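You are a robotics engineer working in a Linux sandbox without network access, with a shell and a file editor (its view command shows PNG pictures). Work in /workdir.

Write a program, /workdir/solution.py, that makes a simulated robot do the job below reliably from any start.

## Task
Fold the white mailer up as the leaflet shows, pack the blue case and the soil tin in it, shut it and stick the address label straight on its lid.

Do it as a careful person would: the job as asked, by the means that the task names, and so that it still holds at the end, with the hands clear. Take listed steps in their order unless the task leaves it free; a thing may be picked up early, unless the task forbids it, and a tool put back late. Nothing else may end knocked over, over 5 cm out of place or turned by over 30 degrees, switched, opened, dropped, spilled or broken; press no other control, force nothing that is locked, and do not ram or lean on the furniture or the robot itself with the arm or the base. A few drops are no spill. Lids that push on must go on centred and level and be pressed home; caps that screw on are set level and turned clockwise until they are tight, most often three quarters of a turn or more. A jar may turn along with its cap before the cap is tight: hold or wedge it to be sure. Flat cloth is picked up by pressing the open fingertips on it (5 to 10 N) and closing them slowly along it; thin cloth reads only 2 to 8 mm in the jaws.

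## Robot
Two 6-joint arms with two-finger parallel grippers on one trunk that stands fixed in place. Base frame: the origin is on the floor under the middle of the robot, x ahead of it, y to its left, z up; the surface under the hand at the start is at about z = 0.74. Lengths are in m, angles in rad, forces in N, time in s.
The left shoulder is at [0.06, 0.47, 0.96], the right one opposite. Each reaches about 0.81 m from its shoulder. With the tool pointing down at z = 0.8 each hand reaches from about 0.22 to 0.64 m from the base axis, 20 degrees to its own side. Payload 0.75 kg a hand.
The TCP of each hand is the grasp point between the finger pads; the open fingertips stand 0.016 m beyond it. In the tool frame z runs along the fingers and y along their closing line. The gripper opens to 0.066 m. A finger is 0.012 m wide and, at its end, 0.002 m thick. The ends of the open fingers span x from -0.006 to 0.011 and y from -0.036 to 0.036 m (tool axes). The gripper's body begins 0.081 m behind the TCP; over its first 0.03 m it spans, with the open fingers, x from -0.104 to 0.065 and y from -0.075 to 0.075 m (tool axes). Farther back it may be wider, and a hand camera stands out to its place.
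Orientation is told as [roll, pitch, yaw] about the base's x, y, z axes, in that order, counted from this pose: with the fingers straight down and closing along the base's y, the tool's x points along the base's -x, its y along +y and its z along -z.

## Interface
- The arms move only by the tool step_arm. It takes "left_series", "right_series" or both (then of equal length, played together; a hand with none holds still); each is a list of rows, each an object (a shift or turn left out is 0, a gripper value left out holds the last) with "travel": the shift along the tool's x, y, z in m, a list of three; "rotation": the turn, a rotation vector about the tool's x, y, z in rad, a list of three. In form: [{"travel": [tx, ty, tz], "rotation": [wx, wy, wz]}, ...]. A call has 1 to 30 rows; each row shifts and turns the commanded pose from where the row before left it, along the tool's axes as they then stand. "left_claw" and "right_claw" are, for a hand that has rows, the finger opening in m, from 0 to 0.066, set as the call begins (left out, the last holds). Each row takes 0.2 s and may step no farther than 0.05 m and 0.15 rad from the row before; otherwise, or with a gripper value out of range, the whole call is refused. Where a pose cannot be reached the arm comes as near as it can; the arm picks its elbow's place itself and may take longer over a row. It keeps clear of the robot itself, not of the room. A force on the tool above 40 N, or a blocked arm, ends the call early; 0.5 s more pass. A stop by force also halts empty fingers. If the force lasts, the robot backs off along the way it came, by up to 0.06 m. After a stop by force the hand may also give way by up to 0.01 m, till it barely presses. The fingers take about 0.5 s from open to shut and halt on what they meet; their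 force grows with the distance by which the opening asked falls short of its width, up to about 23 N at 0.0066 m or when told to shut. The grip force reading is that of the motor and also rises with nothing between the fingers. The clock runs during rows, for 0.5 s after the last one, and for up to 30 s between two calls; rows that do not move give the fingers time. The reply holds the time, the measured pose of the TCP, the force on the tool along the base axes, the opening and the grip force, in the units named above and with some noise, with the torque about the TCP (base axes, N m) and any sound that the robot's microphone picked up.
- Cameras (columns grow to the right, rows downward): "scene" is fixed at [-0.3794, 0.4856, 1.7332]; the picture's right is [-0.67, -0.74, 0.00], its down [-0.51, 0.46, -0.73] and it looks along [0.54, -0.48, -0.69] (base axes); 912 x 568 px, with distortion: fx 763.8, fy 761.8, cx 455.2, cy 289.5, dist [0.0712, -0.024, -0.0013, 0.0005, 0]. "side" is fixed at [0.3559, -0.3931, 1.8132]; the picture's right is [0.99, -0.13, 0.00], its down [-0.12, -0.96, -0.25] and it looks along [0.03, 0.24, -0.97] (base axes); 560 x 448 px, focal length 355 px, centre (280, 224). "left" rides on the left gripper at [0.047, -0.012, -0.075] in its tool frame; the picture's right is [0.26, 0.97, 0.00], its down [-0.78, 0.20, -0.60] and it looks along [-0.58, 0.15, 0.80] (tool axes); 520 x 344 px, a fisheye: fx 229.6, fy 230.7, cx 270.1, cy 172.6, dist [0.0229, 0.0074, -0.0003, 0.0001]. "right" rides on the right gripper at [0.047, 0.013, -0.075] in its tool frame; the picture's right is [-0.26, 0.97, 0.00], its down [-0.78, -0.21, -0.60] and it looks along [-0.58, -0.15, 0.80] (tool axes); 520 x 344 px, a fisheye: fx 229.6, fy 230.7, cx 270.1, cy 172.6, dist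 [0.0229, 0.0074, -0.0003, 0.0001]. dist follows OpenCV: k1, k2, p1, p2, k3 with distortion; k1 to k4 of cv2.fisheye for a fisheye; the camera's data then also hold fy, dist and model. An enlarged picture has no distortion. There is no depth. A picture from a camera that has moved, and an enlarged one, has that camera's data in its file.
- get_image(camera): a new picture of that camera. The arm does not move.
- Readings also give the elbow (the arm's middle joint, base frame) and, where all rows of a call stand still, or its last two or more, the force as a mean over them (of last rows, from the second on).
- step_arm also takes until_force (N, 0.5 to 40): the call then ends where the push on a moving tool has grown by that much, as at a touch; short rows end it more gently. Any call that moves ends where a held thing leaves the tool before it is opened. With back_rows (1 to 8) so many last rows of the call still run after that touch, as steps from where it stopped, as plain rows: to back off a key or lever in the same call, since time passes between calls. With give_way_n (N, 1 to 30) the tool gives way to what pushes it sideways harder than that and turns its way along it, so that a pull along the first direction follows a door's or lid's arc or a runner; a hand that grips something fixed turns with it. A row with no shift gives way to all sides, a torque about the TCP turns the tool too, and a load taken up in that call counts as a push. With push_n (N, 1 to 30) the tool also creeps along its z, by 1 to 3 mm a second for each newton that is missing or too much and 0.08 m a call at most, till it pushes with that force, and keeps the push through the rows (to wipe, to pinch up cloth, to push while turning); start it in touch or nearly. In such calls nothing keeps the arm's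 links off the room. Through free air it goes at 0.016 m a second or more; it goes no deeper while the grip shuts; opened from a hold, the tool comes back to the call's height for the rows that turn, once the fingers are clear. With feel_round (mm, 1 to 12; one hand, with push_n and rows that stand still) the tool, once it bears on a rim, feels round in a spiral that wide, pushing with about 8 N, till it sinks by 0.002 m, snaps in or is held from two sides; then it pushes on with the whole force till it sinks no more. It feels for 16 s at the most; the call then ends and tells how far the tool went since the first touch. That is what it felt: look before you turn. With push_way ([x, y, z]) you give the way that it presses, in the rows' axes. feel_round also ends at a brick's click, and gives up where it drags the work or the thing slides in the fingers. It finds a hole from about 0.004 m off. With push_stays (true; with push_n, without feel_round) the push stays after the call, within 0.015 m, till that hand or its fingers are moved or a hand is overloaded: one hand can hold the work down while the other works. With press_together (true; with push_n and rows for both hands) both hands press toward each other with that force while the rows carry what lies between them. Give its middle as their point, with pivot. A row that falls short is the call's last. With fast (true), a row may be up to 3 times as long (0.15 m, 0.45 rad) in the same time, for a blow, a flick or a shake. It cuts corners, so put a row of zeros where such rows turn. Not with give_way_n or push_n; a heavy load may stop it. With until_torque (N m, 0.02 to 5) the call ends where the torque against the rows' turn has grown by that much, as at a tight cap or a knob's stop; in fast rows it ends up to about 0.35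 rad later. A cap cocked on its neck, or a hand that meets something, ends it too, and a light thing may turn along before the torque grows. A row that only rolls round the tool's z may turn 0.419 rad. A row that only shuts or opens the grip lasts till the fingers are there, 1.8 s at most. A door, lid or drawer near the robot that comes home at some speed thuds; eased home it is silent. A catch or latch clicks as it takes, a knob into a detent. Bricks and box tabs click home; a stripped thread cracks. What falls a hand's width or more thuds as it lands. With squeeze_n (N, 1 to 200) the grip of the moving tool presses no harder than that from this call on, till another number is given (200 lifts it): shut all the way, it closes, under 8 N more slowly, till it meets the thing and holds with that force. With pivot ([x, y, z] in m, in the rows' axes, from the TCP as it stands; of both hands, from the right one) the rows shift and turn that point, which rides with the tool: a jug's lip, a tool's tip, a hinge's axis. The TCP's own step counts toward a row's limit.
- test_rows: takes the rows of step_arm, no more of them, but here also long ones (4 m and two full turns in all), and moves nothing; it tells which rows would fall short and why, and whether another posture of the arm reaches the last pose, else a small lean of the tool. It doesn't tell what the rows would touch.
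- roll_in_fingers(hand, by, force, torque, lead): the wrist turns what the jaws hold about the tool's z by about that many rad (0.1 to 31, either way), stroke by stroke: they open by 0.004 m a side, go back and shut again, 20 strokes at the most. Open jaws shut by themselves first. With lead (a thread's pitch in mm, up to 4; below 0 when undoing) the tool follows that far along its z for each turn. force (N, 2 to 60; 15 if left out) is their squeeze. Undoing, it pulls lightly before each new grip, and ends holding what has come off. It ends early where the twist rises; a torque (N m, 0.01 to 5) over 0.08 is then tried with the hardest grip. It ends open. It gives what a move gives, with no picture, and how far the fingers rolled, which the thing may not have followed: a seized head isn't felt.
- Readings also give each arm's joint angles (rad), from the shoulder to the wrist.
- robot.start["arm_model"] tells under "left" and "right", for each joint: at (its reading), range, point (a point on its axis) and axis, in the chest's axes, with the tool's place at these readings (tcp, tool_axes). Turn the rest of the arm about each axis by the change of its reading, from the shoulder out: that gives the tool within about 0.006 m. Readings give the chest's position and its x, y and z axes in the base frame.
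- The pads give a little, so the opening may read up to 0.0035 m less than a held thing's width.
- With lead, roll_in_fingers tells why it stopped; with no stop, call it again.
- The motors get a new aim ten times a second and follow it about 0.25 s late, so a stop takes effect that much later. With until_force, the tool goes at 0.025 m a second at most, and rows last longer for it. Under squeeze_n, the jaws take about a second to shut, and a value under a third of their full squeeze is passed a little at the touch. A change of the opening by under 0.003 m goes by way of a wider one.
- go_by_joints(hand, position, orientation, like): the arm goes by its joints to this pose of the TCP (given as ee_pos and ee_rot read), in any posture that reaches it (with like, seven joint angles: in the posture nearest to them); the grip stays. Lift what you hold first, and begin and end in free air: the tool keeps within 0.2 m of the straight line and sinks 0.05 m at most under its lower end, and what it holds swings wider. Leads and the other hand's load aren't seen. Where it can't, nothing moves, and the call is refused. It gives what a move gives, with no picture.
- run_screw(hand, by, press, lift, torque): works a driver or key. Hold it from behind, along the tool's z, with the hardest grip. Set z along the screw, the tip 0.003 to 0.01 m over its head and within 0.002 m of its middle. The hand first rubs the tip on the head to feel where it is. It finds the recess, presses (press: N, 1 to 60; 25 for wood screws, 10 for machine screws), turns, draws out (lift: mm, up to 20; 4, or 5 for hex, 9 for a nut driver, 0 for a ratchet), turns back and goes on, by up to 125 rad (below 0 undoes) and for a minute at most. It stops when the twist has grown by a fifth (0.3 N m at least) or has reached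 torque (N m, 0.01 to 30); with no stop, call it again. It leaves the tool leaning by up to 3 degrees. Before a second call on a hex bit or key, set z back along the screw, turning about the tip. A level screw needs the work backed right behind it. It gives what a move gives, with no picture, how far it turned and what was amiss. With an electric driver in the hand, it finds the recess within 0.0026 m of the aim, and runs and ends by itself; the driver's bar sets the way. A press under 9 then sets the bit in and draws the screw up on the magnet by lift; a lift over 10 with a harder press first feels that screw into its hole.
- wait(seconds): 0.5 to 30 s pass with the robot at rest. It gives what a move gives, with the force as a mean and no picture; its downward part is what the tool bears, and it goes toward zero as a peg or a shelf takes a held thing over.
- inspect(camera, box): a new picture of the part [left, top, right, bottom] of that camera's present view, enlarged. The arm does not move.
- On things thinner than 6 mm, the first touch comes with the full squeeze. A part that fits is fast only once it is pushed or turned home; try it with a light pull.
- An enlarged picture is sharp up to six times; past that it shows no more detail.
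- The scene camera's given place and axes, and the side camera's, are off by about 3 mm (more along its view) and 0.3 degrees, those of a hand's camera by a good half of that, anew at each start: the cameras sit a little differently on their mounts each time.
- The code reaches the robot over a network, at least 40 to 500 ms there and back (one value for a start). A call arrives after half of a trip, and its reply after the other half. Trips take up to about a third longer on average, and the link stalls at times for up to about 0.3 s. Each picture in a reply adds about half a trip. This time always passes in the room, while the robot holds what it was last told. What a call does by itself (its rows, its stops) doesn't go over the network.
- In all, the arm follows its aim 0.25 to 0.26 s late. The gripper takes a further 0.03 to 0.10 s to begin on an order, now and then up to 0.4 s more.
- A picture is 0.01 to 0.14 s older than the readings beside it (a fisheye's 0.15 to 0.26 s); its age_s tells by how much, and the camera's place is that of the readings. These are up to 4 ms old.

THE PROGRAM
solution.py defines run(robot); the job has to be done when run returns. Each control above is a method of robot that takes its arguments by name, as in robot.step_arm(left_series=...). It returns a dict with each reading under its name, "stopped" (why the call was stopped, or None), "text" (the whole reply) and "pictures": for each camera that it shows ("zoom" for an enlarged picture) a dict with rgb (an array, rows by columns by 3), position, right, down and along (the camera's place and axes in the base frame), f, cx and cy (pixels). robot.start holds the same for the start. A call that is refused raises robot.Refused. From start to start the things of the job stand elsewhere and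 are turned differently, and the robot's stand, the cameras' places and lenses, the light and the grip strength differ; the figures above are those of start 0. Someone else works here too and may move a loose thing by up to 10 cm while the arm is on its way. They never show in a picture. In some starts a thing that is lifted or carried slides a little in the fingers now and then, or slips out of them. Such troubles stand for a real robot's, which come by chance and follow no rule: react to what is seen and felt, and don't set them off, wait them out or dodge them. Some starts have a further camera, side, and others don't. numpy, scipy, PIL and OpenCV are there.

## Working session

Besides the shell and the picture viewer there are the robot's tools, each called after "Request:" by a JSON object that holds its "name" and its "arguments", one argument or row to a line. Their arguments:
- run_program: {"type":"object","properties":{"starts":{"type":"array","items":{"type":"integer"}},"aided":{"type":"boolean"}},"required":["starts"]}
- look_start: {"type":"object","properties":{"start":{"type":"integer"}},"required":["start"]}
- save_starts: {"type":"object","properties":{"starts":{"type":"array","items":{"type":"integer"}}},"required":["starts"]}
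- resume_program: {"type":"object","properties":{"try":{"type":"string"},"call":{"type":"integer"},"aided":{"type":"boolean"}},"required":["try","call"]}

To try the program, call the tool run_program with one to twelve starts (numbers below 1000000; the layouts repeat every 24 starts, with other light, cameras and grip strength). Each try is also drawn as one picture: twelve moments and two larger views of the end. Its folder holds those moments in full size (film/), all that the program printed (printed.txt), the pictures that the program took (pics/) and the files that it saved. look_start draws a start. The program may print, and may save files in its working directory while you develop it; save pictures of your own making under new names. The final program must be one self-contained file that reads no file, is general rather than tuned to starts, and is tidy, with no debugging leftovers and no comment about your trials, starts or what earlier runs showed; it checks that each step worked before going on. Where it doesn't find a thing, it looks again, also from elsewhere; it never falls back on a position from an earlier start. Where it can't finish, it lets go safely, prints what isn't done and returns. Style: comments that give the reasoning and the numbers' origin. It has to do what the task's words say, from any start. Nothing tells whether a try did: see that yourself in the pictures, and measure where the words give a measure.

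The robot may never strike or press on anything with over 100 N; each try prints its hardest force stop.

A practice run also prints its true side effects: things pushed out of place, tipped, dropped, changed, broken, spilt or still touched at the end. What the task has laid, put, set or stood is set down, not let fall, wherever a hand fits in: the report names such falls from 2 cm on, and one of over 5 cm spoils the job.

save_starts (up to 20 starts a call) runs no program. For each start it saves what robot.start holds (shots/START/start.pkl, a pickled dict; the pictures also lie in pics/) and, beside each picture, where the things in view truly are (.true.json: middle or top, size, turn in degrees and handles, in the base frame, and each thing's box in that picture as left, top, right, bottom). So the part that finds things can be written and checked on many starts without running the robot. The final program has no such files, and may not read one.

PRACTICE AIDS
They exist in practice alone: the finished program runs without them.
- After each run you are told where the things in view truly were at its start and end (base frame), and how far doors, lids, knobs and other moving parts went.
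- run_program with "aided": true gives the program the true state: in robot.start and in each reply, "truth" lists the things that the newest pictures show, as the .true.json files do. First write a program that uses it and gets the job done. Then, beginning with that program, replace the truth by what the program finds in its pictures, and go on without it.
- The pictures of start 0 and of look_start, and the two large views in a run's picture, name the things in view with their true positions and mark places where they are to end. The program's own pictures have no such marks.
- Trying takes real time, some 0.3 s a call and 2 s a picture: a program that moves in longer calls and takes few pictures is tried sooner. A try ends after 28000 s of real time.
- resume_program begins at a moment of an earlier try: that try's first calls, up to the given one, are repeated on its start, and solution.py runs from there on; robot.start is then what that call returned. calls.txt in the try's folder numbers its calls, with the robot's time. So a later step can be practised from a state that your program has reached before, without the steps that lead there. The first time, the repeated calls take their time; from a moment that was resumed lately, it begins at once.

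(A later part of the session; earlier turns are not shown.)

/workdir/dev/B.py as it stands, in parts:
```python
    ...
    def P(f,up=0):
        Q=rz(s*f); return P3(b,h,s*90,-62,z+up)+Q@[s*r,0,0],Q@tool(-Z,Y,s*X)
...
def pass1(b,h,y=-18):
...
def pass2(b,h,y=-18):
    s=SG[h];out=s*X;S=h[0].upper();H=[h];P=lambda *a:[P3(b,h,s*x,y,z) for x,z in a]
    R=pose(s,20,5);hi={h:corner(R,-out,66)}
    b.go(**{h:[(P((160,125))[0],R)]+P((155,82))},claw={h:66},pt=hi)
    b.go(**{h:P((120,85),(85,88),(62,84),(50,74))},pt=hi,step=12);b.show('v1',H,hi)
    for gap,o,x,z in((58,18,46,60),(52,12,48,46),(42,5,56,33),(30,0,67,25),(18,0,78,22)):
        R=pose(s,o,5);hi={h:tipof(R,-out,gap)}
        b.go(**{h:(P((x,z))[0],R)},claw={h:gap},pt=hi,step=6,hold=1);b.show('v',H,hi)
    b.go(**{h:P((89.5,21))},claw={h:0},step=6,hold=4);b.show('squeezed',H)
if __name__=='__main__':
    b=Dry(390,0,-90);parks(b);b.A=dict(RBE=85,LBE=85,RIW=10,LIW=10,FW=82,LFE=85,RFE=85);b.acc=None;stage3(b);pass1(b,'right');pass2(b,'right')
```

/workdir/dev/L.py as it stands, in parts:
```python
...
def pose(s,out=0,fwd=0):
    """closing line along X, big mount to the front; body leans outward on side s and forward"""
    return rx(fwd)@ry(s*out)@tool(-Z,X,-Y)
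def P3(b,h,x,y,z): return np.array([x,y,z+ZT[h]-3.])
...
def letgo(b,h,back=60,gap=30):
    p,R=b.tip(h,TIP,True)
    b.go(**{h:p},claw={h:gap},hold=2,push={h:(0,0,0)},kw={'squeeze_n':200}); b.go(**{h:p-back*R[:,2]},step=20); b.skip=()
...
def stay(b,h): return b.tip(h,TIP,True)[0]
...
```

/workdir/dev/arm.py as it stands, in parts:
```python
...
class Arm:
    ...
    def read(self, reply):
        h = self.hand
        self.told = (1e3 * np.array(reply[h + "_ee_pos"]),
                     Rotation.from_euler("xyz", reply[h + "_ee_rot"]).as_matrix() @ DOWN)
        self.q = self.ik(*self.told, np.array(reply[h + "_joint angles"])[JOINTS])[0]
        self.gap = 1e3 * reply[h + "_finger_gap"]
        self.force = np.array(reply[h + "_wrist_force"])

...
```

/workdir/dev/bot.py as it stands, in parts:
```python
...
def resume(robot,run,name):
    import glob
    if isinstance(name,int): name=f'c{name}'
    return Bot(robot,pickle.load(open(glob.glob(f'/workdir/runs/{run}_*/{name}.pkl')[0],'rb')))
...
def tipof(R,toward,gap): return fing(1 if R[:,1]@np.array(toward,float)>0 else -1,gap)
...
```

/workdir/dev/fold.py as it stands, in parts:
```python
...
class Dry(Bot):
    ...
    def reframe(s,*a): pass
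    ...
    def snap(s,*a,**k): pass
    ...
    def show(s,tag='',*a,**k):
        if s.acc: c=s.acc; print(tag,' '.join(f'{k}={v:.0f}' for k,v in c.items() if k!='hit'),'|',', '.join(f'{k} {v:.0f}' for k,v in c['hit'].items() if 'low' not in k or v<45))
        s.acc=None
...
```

Request:
{"name": "resume_program", "arguments": {
  "try": "055_start14",
  "call": 152,
  "aided": true
}}

```text
start 14: the program ran to its end; ended at 336 s after 6 calls; force stops 0; side effects: post box left back ear is still touched; picture: runs/056_start14/film.png
truly, at the start (base frame, m): white mailer middle [0.324, 0.005, 0.741], turned -89.0 degrees; blue case middle [0.468, -0.297, 0.757], turned 19.0 degrees; white mailer inside top [0.328, 0.005, 0.743], turned -89.0 degrees; soil tin middle [0.494, -0.37, 0.757], turned 19.0 degrees; address label middle [0.312, 0.359, 0.815], turned -76.0 degrees; white mailer left outer wall middle [0.322, 0.127, 0.741], turned to -0.0 degrees (shut 90.0, open 0.0); white mailer left back ear middle [0.409, 0.122, 0.741], turned to 0.0 degrees (shut 90.0, open 0.0); white mailer back wall middle [0.412, 0.006, 0.741], turned to -0.0 degrees (shut 90.0, open 0.0); white mailer left wall top middle [0.322, 0.16, 0.741], turned to 0.0 degrees (shut 90.0, open 0.0); white mailer left front ear middle [0.235, 0.12, 0.741], turned to -0.0 degrees (shut 90.0, open 0.0); white mailer front wall middle [0.236, 0.003, 0.741], turned to 0.0 degrees (shut 90.0, open 0.0); white mailer left inner wall middle [0.321, 0.191, 0.741], turned to 0.0 degrees (shut 90.0, open 0.0); white mailer left lid wing middle [0.498, 0.111, 0.741], turned to 0.0 degrees (shut 90.0, open 0.0); white mailer lid middle [0.498, 0.007, 0.741], turned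 to -0.0 degrees (shut 90.0, open 0.0); white mailer right outer wall middle [0.325, -0.118, 0.741], turned to -0.0 degrees (shut 90.0, open 0.0); white mailer right back ear middle [0.412, -0.11, 0.741], turned to 0.0 degrees (shut 90.0, open 0.0)
truly, at the end (base frame, m): white mailer middle [0.39, -0.005, 0.741], turned -91.0 degrees; blue case middle [0.468, -0.297, 0.757], turned 19.0 degrees; white mailer inside top [0.394, -0.006, 0.743], turned -91.0 degrees; soil tin middle [0.494, -0.37, 0.757], turned 19.0 degrees; address label middle [0.312, 0.359, 0.815], turned -76.0 degrees; white mailer right outer wall middle [0.388, -0.099, 0.771], turned to 89.7 degrees (shut 90.0, open 0.0); white mailer right inner wall middle [0.388, -0.092, 0.773], turned to 106.1 degrees (shut 90.0, open 0.0); white mailer left back ear middle [0.427, 0.081, 0.77], turned to 96.0 degrees (shut 90.0, open 0.0); white mailer right wall top middle [0.388, -0.096, 0.801], turned to 72.9 degrees (shut 90.0, open 0.0); white mailer left front ear middle [0.357, 0.088, 0.772], turned to 84.7 degrees (shut 90.0, open 0.0); white mailer right back ear middle [0.422, -0.096, 0.77], turned to 89.5 degrees (shut 90.0, open 0.0); white mailer left outer wall middle [0.394, 0.117, 0.742], turned to 0.5 degrees (shut 90.0, open 0.0); white mailer left wall top middle [0.394, 0.149, 0.742], turned to 0.3 degrees (shut 90.0, open 0.0); white mailer left lid wing middle [0.457, 0.096, 0.858], turned to 0.1 degrees (shut 90.0, open 0.0); white mailer front wall middle [0.328, -0.004, 0.77], turned to 84.0 degrees (shut 90.0, open 0.0); white mailer back wall middle [0.451, -0.007, 0.771], turned to 87.7 degrees (shut 90.0, open 0.0)
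truly, parts that move: white mailer left outer wall turns from 90 (shut) to 0 (open) degrees: -0 at the start, -0 to 0.5 on the way, 0.5 at the end; white mailer left back ear turns from 90 (shut) to 0 (open) degrees: 0 at the start, 0 to 97 on the way, 96 at the end; white mailer back wall turns from 90 (shut) to 0 (open) degrees: -0 at the start, -0 to 87.9 on the way, 87.7 at the end; white mailer left wall top turns from 90 (shut) to 0 (open) degrees: 0 at the start, 0 to 0.3 on the way, 0.3 at the end; white mailer left front ear turns from 90 (shut) to 0 (open) degrees: -0 at the start, -0 to 84.9 on the way, 84.7 at the end; white mailer front wall turns from 90 (shut) to 0 (open) degrees: 0 at the start, 0 to 85.3 on the way, 84 at the end; white mailer left inner wall turns from 90 (shut) to 0 (open) degrees: 0 at the start, 0 to 0 on the way, 0 at the end; white mailer left lid wing turns from 90 (shut) to 0 (open) degrees: 0 at the start, 0 to 0.1 on the way, 0.1 at the end
153 t329.4 soft | r [91 -17  9] e[2 1 -4] F[-2 3 -2] g8.8 || box[1 0 2]-92 ROW=90 RIW=109 LBE=96 RWT=72 LFE=85 RBE=90 FW=85 BW=88
154 t330.8 softer | r [91 -17  9] e[2 1 -4] F[-4 3 -2] g9.1 || box[1 0 2]-92 ROW=90 RIW=108 LBE=96 RWT=72 LFE=85 RBE=90 FW=85 BW=88
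155 t332.8 open | r [91 -19 10] e[1 -1 -4] F[-3 3 0] g12.2 || box[2 -1 1]-92 ROW=90 RIW=107 LBE=96 RWT=70 LFE=85 RBE=90 FW=84 BW=88
156 t334.3 shut | r [91 -19 11] e[2 -1 -3] F[1 0 -1] g8.6 || box[1 -1 2]-92 ROW=90 RIW=108 LBE=96 RWT=72 LFE=85 RBE=90 FW=84 BW=88
157 t335.7 open | r [91 -19 10] e[2 -1 -3] F[-3 3 -1] g15.6 || box[1 -1 1]-91 ROW=90 RIW=106 LBE=96 RWT=73 LFE=85 RBE=90 FW=84 BW=88
[0.99, 0.679, 0.0, 1.578, -0.562, 0.735, -1.58]
left_elbow: [0.1891, 0.2739, 1.1562]
right_ee_pos: [0.3672, -0.0929, 0.766]
right_ee_rot: [0.04, 0.115, -3.084]
right_wrist_force: [2.7, 3.2, -1.2]
right_mean force: [2.29, 2.98, -1.68]
right_torque: [-0.01, 0.04, -0.05]
right_finger_gap: 0.0156
right_grip_force: 0.1
right_joint angles: [0.934, 0.71, 0.0, 1.524, -0.15, 0.871, -2.168]
right_elbow: [0.2029, -0.276, 1.1491]
right joints allow a turn about the tool's z of: [5.236, -0.873]
chest position: [-0.0001, -0.0001, 0.9601]
chest axes: [[1.0, 0.0, 0.0001], [0.0, 1.0, 0.0], [-0.0001, 0.0, 1.0]]
```

```bash
cd /workdir; cat > solution.py <<'E'
from sys import path; path.insert(0,'/workdir/dev')
from B import *
def run(robot):
    b=resume(robot,'056',157); h='right'; s=1; out=X; y=-18; H=[h]; P=lambda *a:[P3(b,h,s*x,y,z) for x,z in a]
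    b.reframe()
    b.go(right=P((89.5,72)),step=20)
    b.go(right=P((88,70)),claw={h:3},hold=2); b.show('over',H)
    for F in (5,10,16):
        b.go(right=P((88,61)),step=3,push={h:(0,0,-F)},hold=2); b.show('press',H)
    b.go(right=P((88,75)),push={h:(0,0,0)}); b.show('up',H)
    b.go(right=(170,-20,120))
    letgo(b,'left'); b.show('free'); b.go(left=(-170,-20,130)); b.show('free'); b.snap(size=200)
E
```

```text
(no output)
```

Request:
{"name": "resume_program", "arguments": {
  "try": "056_start14",
  "call": 157,
  "aided": true
}}

```text
start 14: the program ran to its end; ended at 349 s after 11 calls; force stops 0; side effects: none; picture: runs/057_start14/film.png
truly, at the start (base frame, m): white mailer middle [0.324, 0.005, 0.741], turned -89.0 degrees; blue case middle [0.468, -0.297, 0.757], turned 19.0 degrees; white mailer inside top [0.328, 0.005, 0.743], turned -89.0 degrees; soil tin middle [0.494, -0.37, 0.757], turned 19.0 degrees; address label middle [0.312, 0.359, 0.815], turned -76.0 degrees; white mailer left outer wall middle [0.322, 0.127, 0.741], turned to -0.0 degrees (shut 90.0, open 0.0); white mailer left back ear middle [0.409, 0.122, 0.741], turned to 0.0 degrees (shut 90.0, open 0.0); white mailer back wall middle [0.412, 0.006, 0.741], turned to -0.0 degrees (shut 90.0, open 0.0); white mailer left wall top middle [0.322, 0.16, 0.741], turned to 0.0 degrees (shut 90.0, open 0.0); white mailer left front ear middle [0.235, 0.12, 0.741], turned to -0.0 degrees (shut 90.0, open 0.0); white mailer front wall middle [0.236, 0.003, 0.741], turned to 0.0 degrees (shut 90.0, open 0.0); white mailer left inner wall middle [0.321, 0.191, 0.741], turned to 0.0 degrees (shut 90.0, open 0.0); white mailer left lid wing middle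 [0.498, 0.111, 0.741], turned to 0.0 degrees (shut 90.0, open 0.0); white mailer lid middle [0.498, 0.007, 0.741], turned to -0.0 degrees (shut 90.0, open 0.0); white mailer right outer wall middle [0.325, -0.118, 0.741], turned to -0.0 degrees (shut 90.0, open 0.0); white mailer right back ear middle [0.412, -0.11, 0.741], turned to 0.0 degrees (shut 90.0, open 0.0)
truly, at the end (base frame, m): white mailer middle [0.39, -0.005, 0.741], turned -91.0 degrees; blue case middle [0.468, -0.297, 0.757], turned 19.0 degrees; white mailer inside top [0.394, -0.005, 0.743], turned -91.0 degrees; soil tin middle [0.494, -0.37, 0.757], turned 19.0 degrees; address label middle [0.312, 0.359, 0.815], turned -76.0 degrees; white mailer right wall top middle [0.388, -0.096, 0.8], turned to 81.0 degrees (shut 90.0, open 0.0); white mailer right lid wing middle [0.46, -0.111, 0.857], turned to 0.1 degrees (shut 90.0, open 0.0); white mailer left lid wing middle [0.465, 0.096, 0.857], turned to 0.1 degrees (shut 90.0, open 0.0); white mailer right outer wall middle [0.388, -0.099, 0.771], turned to 89.5 degrees (shut 90.0, open 0.0); white mailer left front ear middle [0.357, 0.088, 0.772], turned to 84.7 degrees (shut 90.0, open 0.0); white mailer right inner wall middle [0.388, -0.092, 0.772], turned to 98.2 degrees (shut 90.0, open 0.0); white mailer left inner wall middle [0.395, 0.181, 0.747], turned to 8.2 degrees (shut 90.0, open 0.0); white mailer left wall top middle [0.394, 0.149, 0.742], turned to 0.3 degrees (shut 90.0, open 0.0); white mailer right back ear middle [0.424, -0.096, 0.772], turned to 89.5 degrees (shut 90.0, open 0.0); white mailer left back ear middle [0.429, 0.085, 0.772], turned to 85.8 degrees (shut 90.0, open 0.0); white mailer left outer wall middle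 [0.394, 0.117, 0.742], turned to 0.5 degrees (shut 90.0, open 0.0)
truly, parts that move: white mailer left outer wall turns from 90 (shut) to 0 (open) degrees: -0 at the start, -0 to 0.5 on the way, 0.5 at the end; white mailer left back ear turns from 90 (shut) to 0 (open) degrees: 0 at the start, 0 to 97 on the way, 85.8 at the end; white mailer back wall turns from 90 (shut) to 0 (open) degrees: -0 at the start, -0 to 87.9 on the way, 83.7 at the end; white mailer left wall top turns from 90 (shut) to 0 (open) degrees: 0 at the start, 0 to 0.3 on the way, 0.3 at the end; white mailer left front ear turns from 90 (shut) to 0 (open) degrees: -0 at the start, -0 to 84.9 on the way, 84.7 at the end; white mailer front wall turns from 90 (shut) to 0 (open) degrees: 0 at the start, 0 to 85.3 on the way, 83.8 at the end; white mailer left inner wall turns from 90 (shut) to 0 (open) degrees: 0 at the start, 0 to 8.2 on the way, 8.2 at the end; white mailer left lid wing turns from 90 (shut) to 0 (open) degrees: 0 at the start, 0 to 0.1 on the way, 0.1 at the end
159 t338.2 over | r [91 -19 67] e[3 -1 -4] F[-2 2 0] g3.1 || box[0 0 1]-91 LBE=96 RWT=73 LFE=85 RIW=106 ROW=90 RBE=90 BW=88
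   >> heard: click, click
160 t340.0 press | r [89 -20 62] e[1 -2 0] F[1 -1 13] g2.9 || box[0 0 1]-91 LBE=96 RWT=81 LFE=85 RIW=98 ROW=90 RBE=90 BW=88
161 t341.2 press | r [89 -20 62] e[1 -2 0] F[1 -2 18] g3.4 || box[0 0 1]-91 LBE=96 RWT=81 LFE=85 RIW=98 ROW=90 RBE=90 BW=88
162 t342.4 press | r [88 -20 62] e[0 -2 0] F[5 -4 23] g3.6 || box[0 0 1]-91 LBE=96 RWT=81 LFE=85 RIW=98 ROW=90 RBE=90 BW=88
163 t343.4 up | r [90 -16 73] e[2 2 -3] F[-1 0 -1] g3.1 || box[0 0 1]-91 LBE=96 RWT=81 LFE=85 RIW=98 ROW=90 RBE=90 BW=88
166 t347.4 free | l [-84 -4 90] e[2 0 -3] F[3 2 -1] g29.9 | r [173 -22 119] e[3 -2 -1] F[-2 1 -1] g3.1 || box[0 0 1]-91 LFE=85 LBE=86 RWT=81 FW=84 ROW=90 BW=84
167 t348.8 free | l [-168 -18 130] e[2 2 0] F[2 1 -1] g29.9 | r [173 -22 119] e[3 -2 -1] F[-1 1 -1] g3.1 || box[0 0 1]-91 RWT=81 ROW=90 LFE=85 RIW=98 LIW=8 RBE=90 LBE=86
```

View /workdir/snap.png

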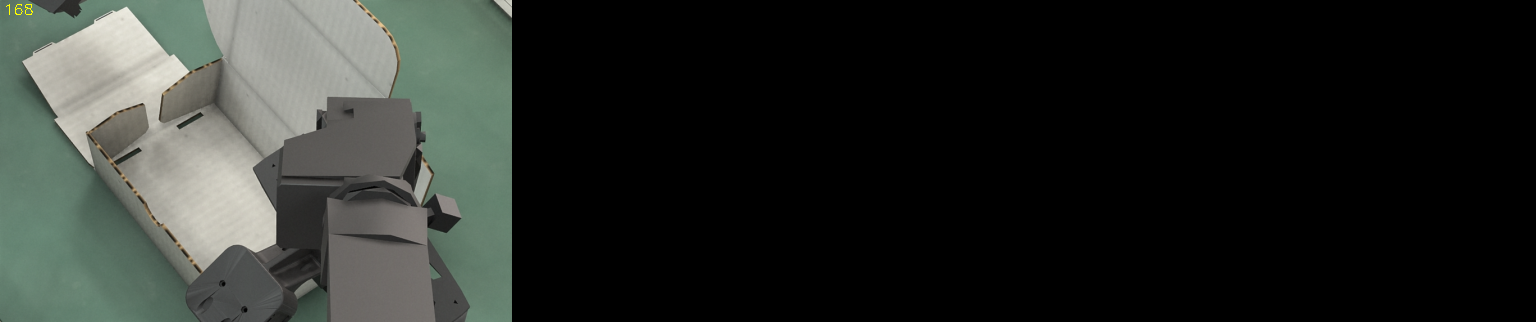

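```bash
cd /workdir
python - <<'E'
s=open('dev/B.py').read()
a=s.index("    for gap,o,x,z in((58,18");b=s.index("if __name__")
s=s[:a]+'''    for gap,o,x,z in((58,18,46,60),(52,12,48,46),(44,5,55,33),(38,0,59,20),(32,0,65,10)):
        R=pose(s,o,5);hi={h:tipof(R,-out,gap)}
        b.go(**{h:(P((x,z))[0],R)},claw={h:gap},pt=hi,step=7);b.show('v',H,hi)
    b.go(**{h:P((87,12))},claw={h:0},step=3,hold=2);b.show('squeezed',H)
    b.go(**{h:P((89,12))},claw={h:16},hold=1)
    b.go(**{h:P((89,72))},step=20); b.go(**{h:P((88,70))},claw={h:3},hold=1)
    b.go(**{h:P((88,61))},step=3,push={h:(0,0,-8)},hold=2); b.show('press',H)
    b.go(**{h:P((88,80))},push={h:(0,0,0)})
def holdside(b,h,y=-18,F=8):
    s=SG[h]; R=pose(s,0,5); p=P3(b,h,s*89.5,y,38)
    b.go(**{h:[(p+45*Z,R),p]},claw={h:28},step=20)
    b.go(**{h:p},claw={h:0},hold=3); b.go(**{h:p},push={h:(0,0,-F)},hold=1); b.show('holds',[h]); b.reframe()
def unside(b,h):
    p=stay(b,h); b.go(**{h:p},claw={h:28},push={h:(0,0,0)},hold=1); b.go(**{h:[p+45*Z,p+[SG[h]*80,0,90]]})
'''+s[b:]
open('dev/B.py','w').write(s)
E
cat > solution.py <<'E'
from sys import path; path.insert(0,'/workdir/dev')
from B import *
def run(robot):
    b=resume(robot,'057',167); b.reframe(); b.skip=()
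    holdside(b,'right'); pass1(b,'left'); pass2(b,'left'); b.go(left=(-170,-20,130)); unside(b,'right'); b.show('done'); b.snap(size=200); b.snap('side',size=200)
E
```

```text
(no output)
```

Request:
{"name": "resume_program", "arguments": {
  "try": "057_start14",
  "call": 167,
  "aided": true
}}

```text
start 14: the program ran to its end; ended at 392 s after 28 calls; force stops 0; side effects: none; picture: runs/058_start14/film.png
truly, at the start (base frame, m): white mailer middle [0.324, 0.005, 0.741], turned -89.0 degrees; blue case middle [0.468, -0.297, 0.757], turned 19.0 degrees; white mailer inside top [0.328, 0.005, 0.743], turned -89.0 degrees; soil tin middle [0.494, -0.37, 0.757], turned 19.0 degrees; address label middle [0.312, 0.359, 0.815], turned -76.0 degrees; white mailer left outer wall middle [0.322, 0.127, 0.741], turned to -0.0 degrees (shut 90.0, open 0.0); white mailer left back ear middle [0.409, 0.122, 0.741], turned to 0.0 degrees (shut 90.0, open 0.0); white mailer back wall middle [0.412, 0.006, 0.741], turned to -0.0 degrees (shut 90.0, open 0.0); white mailer left wall top middle [0.322, 0.16, 0.741], turned to 0.0 degrees (shut 90.0, open 0.0); white mailer left front ear middle [0.235, 0.12, 0.741], turned to -0.0 degrees (shut 90.0, open 0.0); white mailer front wall middle [0.236, 0.003, 0.741], turned to 0.0 degrees (shut 90.0, open 0.0); white mailer left inner wall middle [0.321, 0.191, 0.741], turned to 0.0 degrees (shut 90.0, open 0.0); white mailer left lid wing middle [0.498, 0.111, 0.741], turned to 0.0 degrees (shut 90.0, open 0.0); white mailer lid middle [0.498, 0.007, 0.741], turned to -0.0 degrees (shut 90.0, open 0.0); white mailer right outer wall middle [0.325, -0.118, 0.741], turned to -0.0 degrees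 (shut 90.0, open 0.0); white mailer right back ear middle [0.412, -0.11, 0.741], turned to 0.0 degrees (shut 90.0, open 0.0)
truly, at the end (base frame, m): white mailer middle [0.391, -0.007, 0.741], turned -92.0 degrees; blue case middle [0.468, -0.297, 0.757], turned 19.0 degrees; white mailer inside top [0.395, -0.007, 0.743], turned -92.0 degrees; soil tin middle [0.494, -0.37, 0.757], turned 19.0 degrees; address label middle [0.312, 0.359, 0.815], turned -76.0 degrees; white mailer left wall top middle [0.395, 0.122, 0.79], turned to 45.4 degrees (shut 90.0, open 0.0); white mailer left inner wall middle [0.394, 0.095, 0.806], turned to 58.4 degrees (shut 90.0, open 0.0); white mailer right lid wing middle [0.459, -0.113, 0.857], turned to 0.1 degrees (shut 90.0, open 0.0); white mailer left lid wing middle [0.467, 0.093, 0.857], turned to 0.1 degrees (shut 90.0, open 0.0); white mailer right wall top middle [0.388, -0.097, 0.8], turned to 77.4 degrees (shut 90.0, open 0.0); white mailer left outer wall middle [0.395, 0.104, 0.764], turned to 51.4 degrees (shut 90.0, open 0.0); white mailer left front ear middle [0.358, 0.086, 0.772], turned to 85.0 degrees (shut 90.0, open 0.0); white mailer right outer wall middle [0.387, -0.101, 0.771], turned to 89.6 degrees (shut 90.0, open 0.0); white mailer right front ear middle [0.352, -0.096, 0.772], turned to 89.5 degrees (shut 90.0, open 0.0); white mailer right inner wall middle [0.388, -0.094, 0.772], turned to 101.7 degrees (shut 90.0, open 0.0); white mailer left back ear middle [0.43, 0.083, 0.772], turned to 85.7 degrees (shut 90.0, open 0.0)
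truly, parts that move: white mailer left outer wall turns from 90 (shut) to 0 (open) degrees: -0 at the start, -0 to 90.5 on the way, 51.4 at the end; white mailer left back ear turns from 90 (shut) to 0 (open) degrees: 0 at the start, 0 to 96.2 on the way, 85.7 at the end; white mailer back wall turns from 90 (shut) to 0 (open) degrees: -0 at the start, -0 to 87.8 on the way, 83.4 at the end; white mailer left wall top turns from 90 (shut) to 0 (open) degrees: 0 at the start, 0 to 83.6 on the way, 45.4 at the end; white mailer left front ear turns from 90 (shut) to 0 (open) degrees: -0 at the start, -0 to 92.9 on the way, 85 at the end; white mailer front wall turns from 90 (shut) to 0 (open) degrees: 0 at the start, 0 to 84 on the way, 83.8 at the end; white mailer left inner wall turns from 90 (shut) to 0 (open) degrees: 0 at the start, 0 to 110.9 on the way, 58.4 at the end; white mailer left lid wing turns from 90 (shut) to 0 (open) degrees: 0 at the start, 0 to 0.1 on the way, 0.1 at the end
170 t353.5 holds | r [92 -18 37] e[2 0 -2] F[-2 4 8] g8.6 || box[2 1 2]-92 RWT=81 RIW=100 ROW=90 RBE=90 FW=84 BW=84 LFE=85 LIW=8
173 t359.6 r1 | l [-182 -14  49] e[-4 4 -1] F[-2 0 -1] g50.2 || box[0 0 1]-92 RWT=81 RIW=100 ROW=90 LIW=41 LWT=13 RBE=90 LOW=8 LFE=85 LBE=86 FW=84
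174 t362.1 r2 | l [-99 -16 98] e[-3 2 1] F[-4 -2 0] g50.2 || box[0 0 1]-92 RWT=81 RIW=100 ROW=90 LIW=38 RBE=90 LWT=10 LFE=86 LOW=70 FW=84 LBE=86
175 t364.9 r3 | l [-52 -15 74] e[-2 3 2] F[-4 -2 3] g32.2 || box[1 0 1]-92 RWT=81 RIW=100 ROW=90 LIW=46 LWT=34 RBE=90 LFE=91 LOW=90 FW=84 LBE=91
176 t367.3 r4 | l [-200 -19 141] e[0 -1 1] F[2 4 -1] g32.0 || box[1 0 1]-92 RWT=81 RIW=100 ROW=90 RBE=90 LIW=22 FW=84 BW=84 LWT=14
178 t371.4 v1 | l [-50 -16 74] e[0 2 0] F[-5 -3 3] g65.8 || box[1 0 1]-92 LWT=34 RWT=81 LIW=45 RIW=100 ROW=90 LOW=90 LFE=90 RBE=90 LBE=90 FW=84
179 t372.6 v | l [-46 -14 63] e[0 4 3] F[-4 -2 3] g58.0 || box[1 0 1]-92 LWT=46 RWT=81 LIW=49 RIW=100 ROW=90 LFE=90 LOW=90 RBE=90 LBE=90 FW=84
180 t373.6 v | l [-46 -15 49] e[2 3 3] F[-3 -2 3] g52.0 || box[1 0 1]-92 LWT=61 RWT=81 LIW=51 RIW=100 ROW=90 LFE=90 LOW=90 LBE=90 RBE=90 FW=84
181 t375.0 v | l [-51 -16 35] e[4 2 3] F[-3 -3 2] g44.2 || box[1 0 1]-92 LIW=52 RWT=81 LWT=78 LFE=89 RIW=100 ROW=90 LOW=89 LBE=89 RBE=90 FW=84 BW=84
182 t376.3 v | l [-56 -16 22] e[3 2 2] F[-2 -1 1] g40.8 || box[1 0 1]-92 LIW=62 LFE=90 RWT=81 LOW=90 RIW=100 ROW=90 LWT=82 LBE=90 RBE=90 FW=84 BW=84
STOP stopped in row 2 (left hand): the held thing left the tool; the commanded pose is now the measured one
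184 t378.5 v | l [-63 -18 11] e[2 0 1] F[2 1 1] g32.0 || box[0 0 2]-92 LFE=90 LIW=74 RWT=81 LOW=90 RIW=100 ROW=90 LWT=83 LBE=90 RBE=90 FW=84
185 t379.9 squeezed | l [-88 -16 11] e[-1 2 -1] F[4 3 -1] g8.3 || box[3 2 2]-92 LFE=90 LOW=90 LIW=111 RWT=80 RIW=100 ROW=90 LWT=69 LBE=90 RBE=90 FW=84
189 t385.6 press | l [-86 -18 63] e[2 0 2] F[2 -1 14] g2.9 || box[0 0 2]-92 RWT=78 RIW=103 LIW=67 ROW=90 LFE=93 LWT=51 RBE=90 LOW=54 LBE=94 FW=84
193 t391.1 done | l [-170 -18 130] e[0 2 0] F[3 2 -1] g2.6 | r [169 -13 134] e[1 5 6] F[-2 2 0] g28.6 || box[0 0 1]-92 LWT=45 LIW=58 RWT=77 LOW=51 LFE=85 ROW=90 RIW=102 LBE=86 RBE=90
```

View /workdir/snap.png

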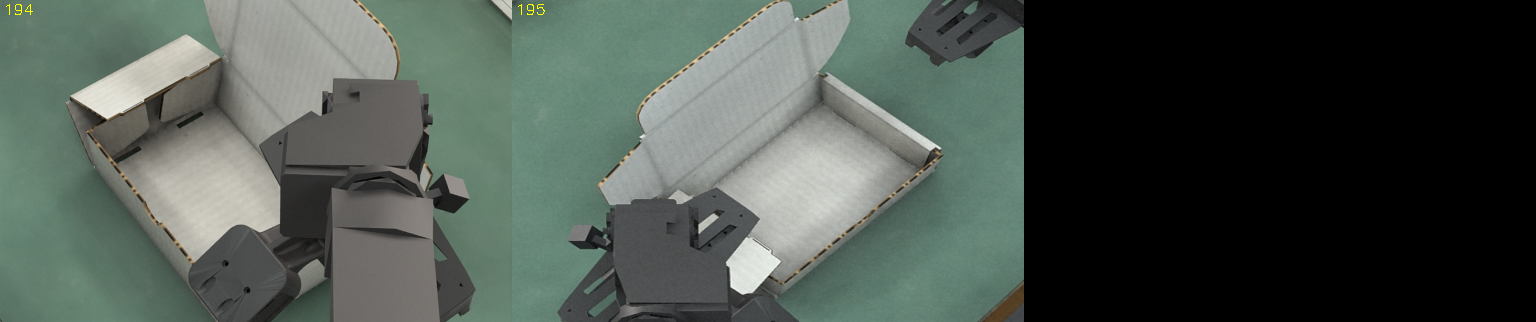

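```bash
cd /workdir; ls dev runs | head -100; cat solution.py
```

```text
dev:
B.py
L.py
__pycache__
arm.py
bot.py
fit0.py
fold.py
geo.py
kin0.py
klog.txt
lib0.py
opt.py
p.py
seq.py
util.py

runs:
003_start4
004_start0
005_start14
006_start14
007_start14
008_start14
009_start14
010_start14
011_start14
012_start14
013_start14
014_start14
015_start14
016_start14
017_start14
018_start14
019_start14
020_start14
021_start14
022_start14
023_start14
024_start14
025_start14
026_start14
027_start14
028_start14
029_start14
030_start14
031_start14
032_start14
033_start14
034_start14
035_start14
036_start14
037_start14
038_start14
039_start14
040_start14
041_start14
042_start14
043_start14
044_start14
045_start14
046_start0
046_start1
046_start14
046_start2
046_start3
046_start4
047_start14
048_start14
049_start14
050_start14
051_start14
052_start14
053_start14
054_start14
055_start14
056_start14
057_start14
058_start14
from sys import path; path.insert(0,'/workdir/dev')
from B import *
def run(robot):
    b=resume(robot,'057',167); b.reframe(); b.skip=()
    holdside(b,'right'); pass1(b,'left'); pass2(b,'left'); b.go(left=(-170,-20,130)); unside(b,'right'); b.show('done'); b.snap(size=200); b.snap('side',size=200)
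```

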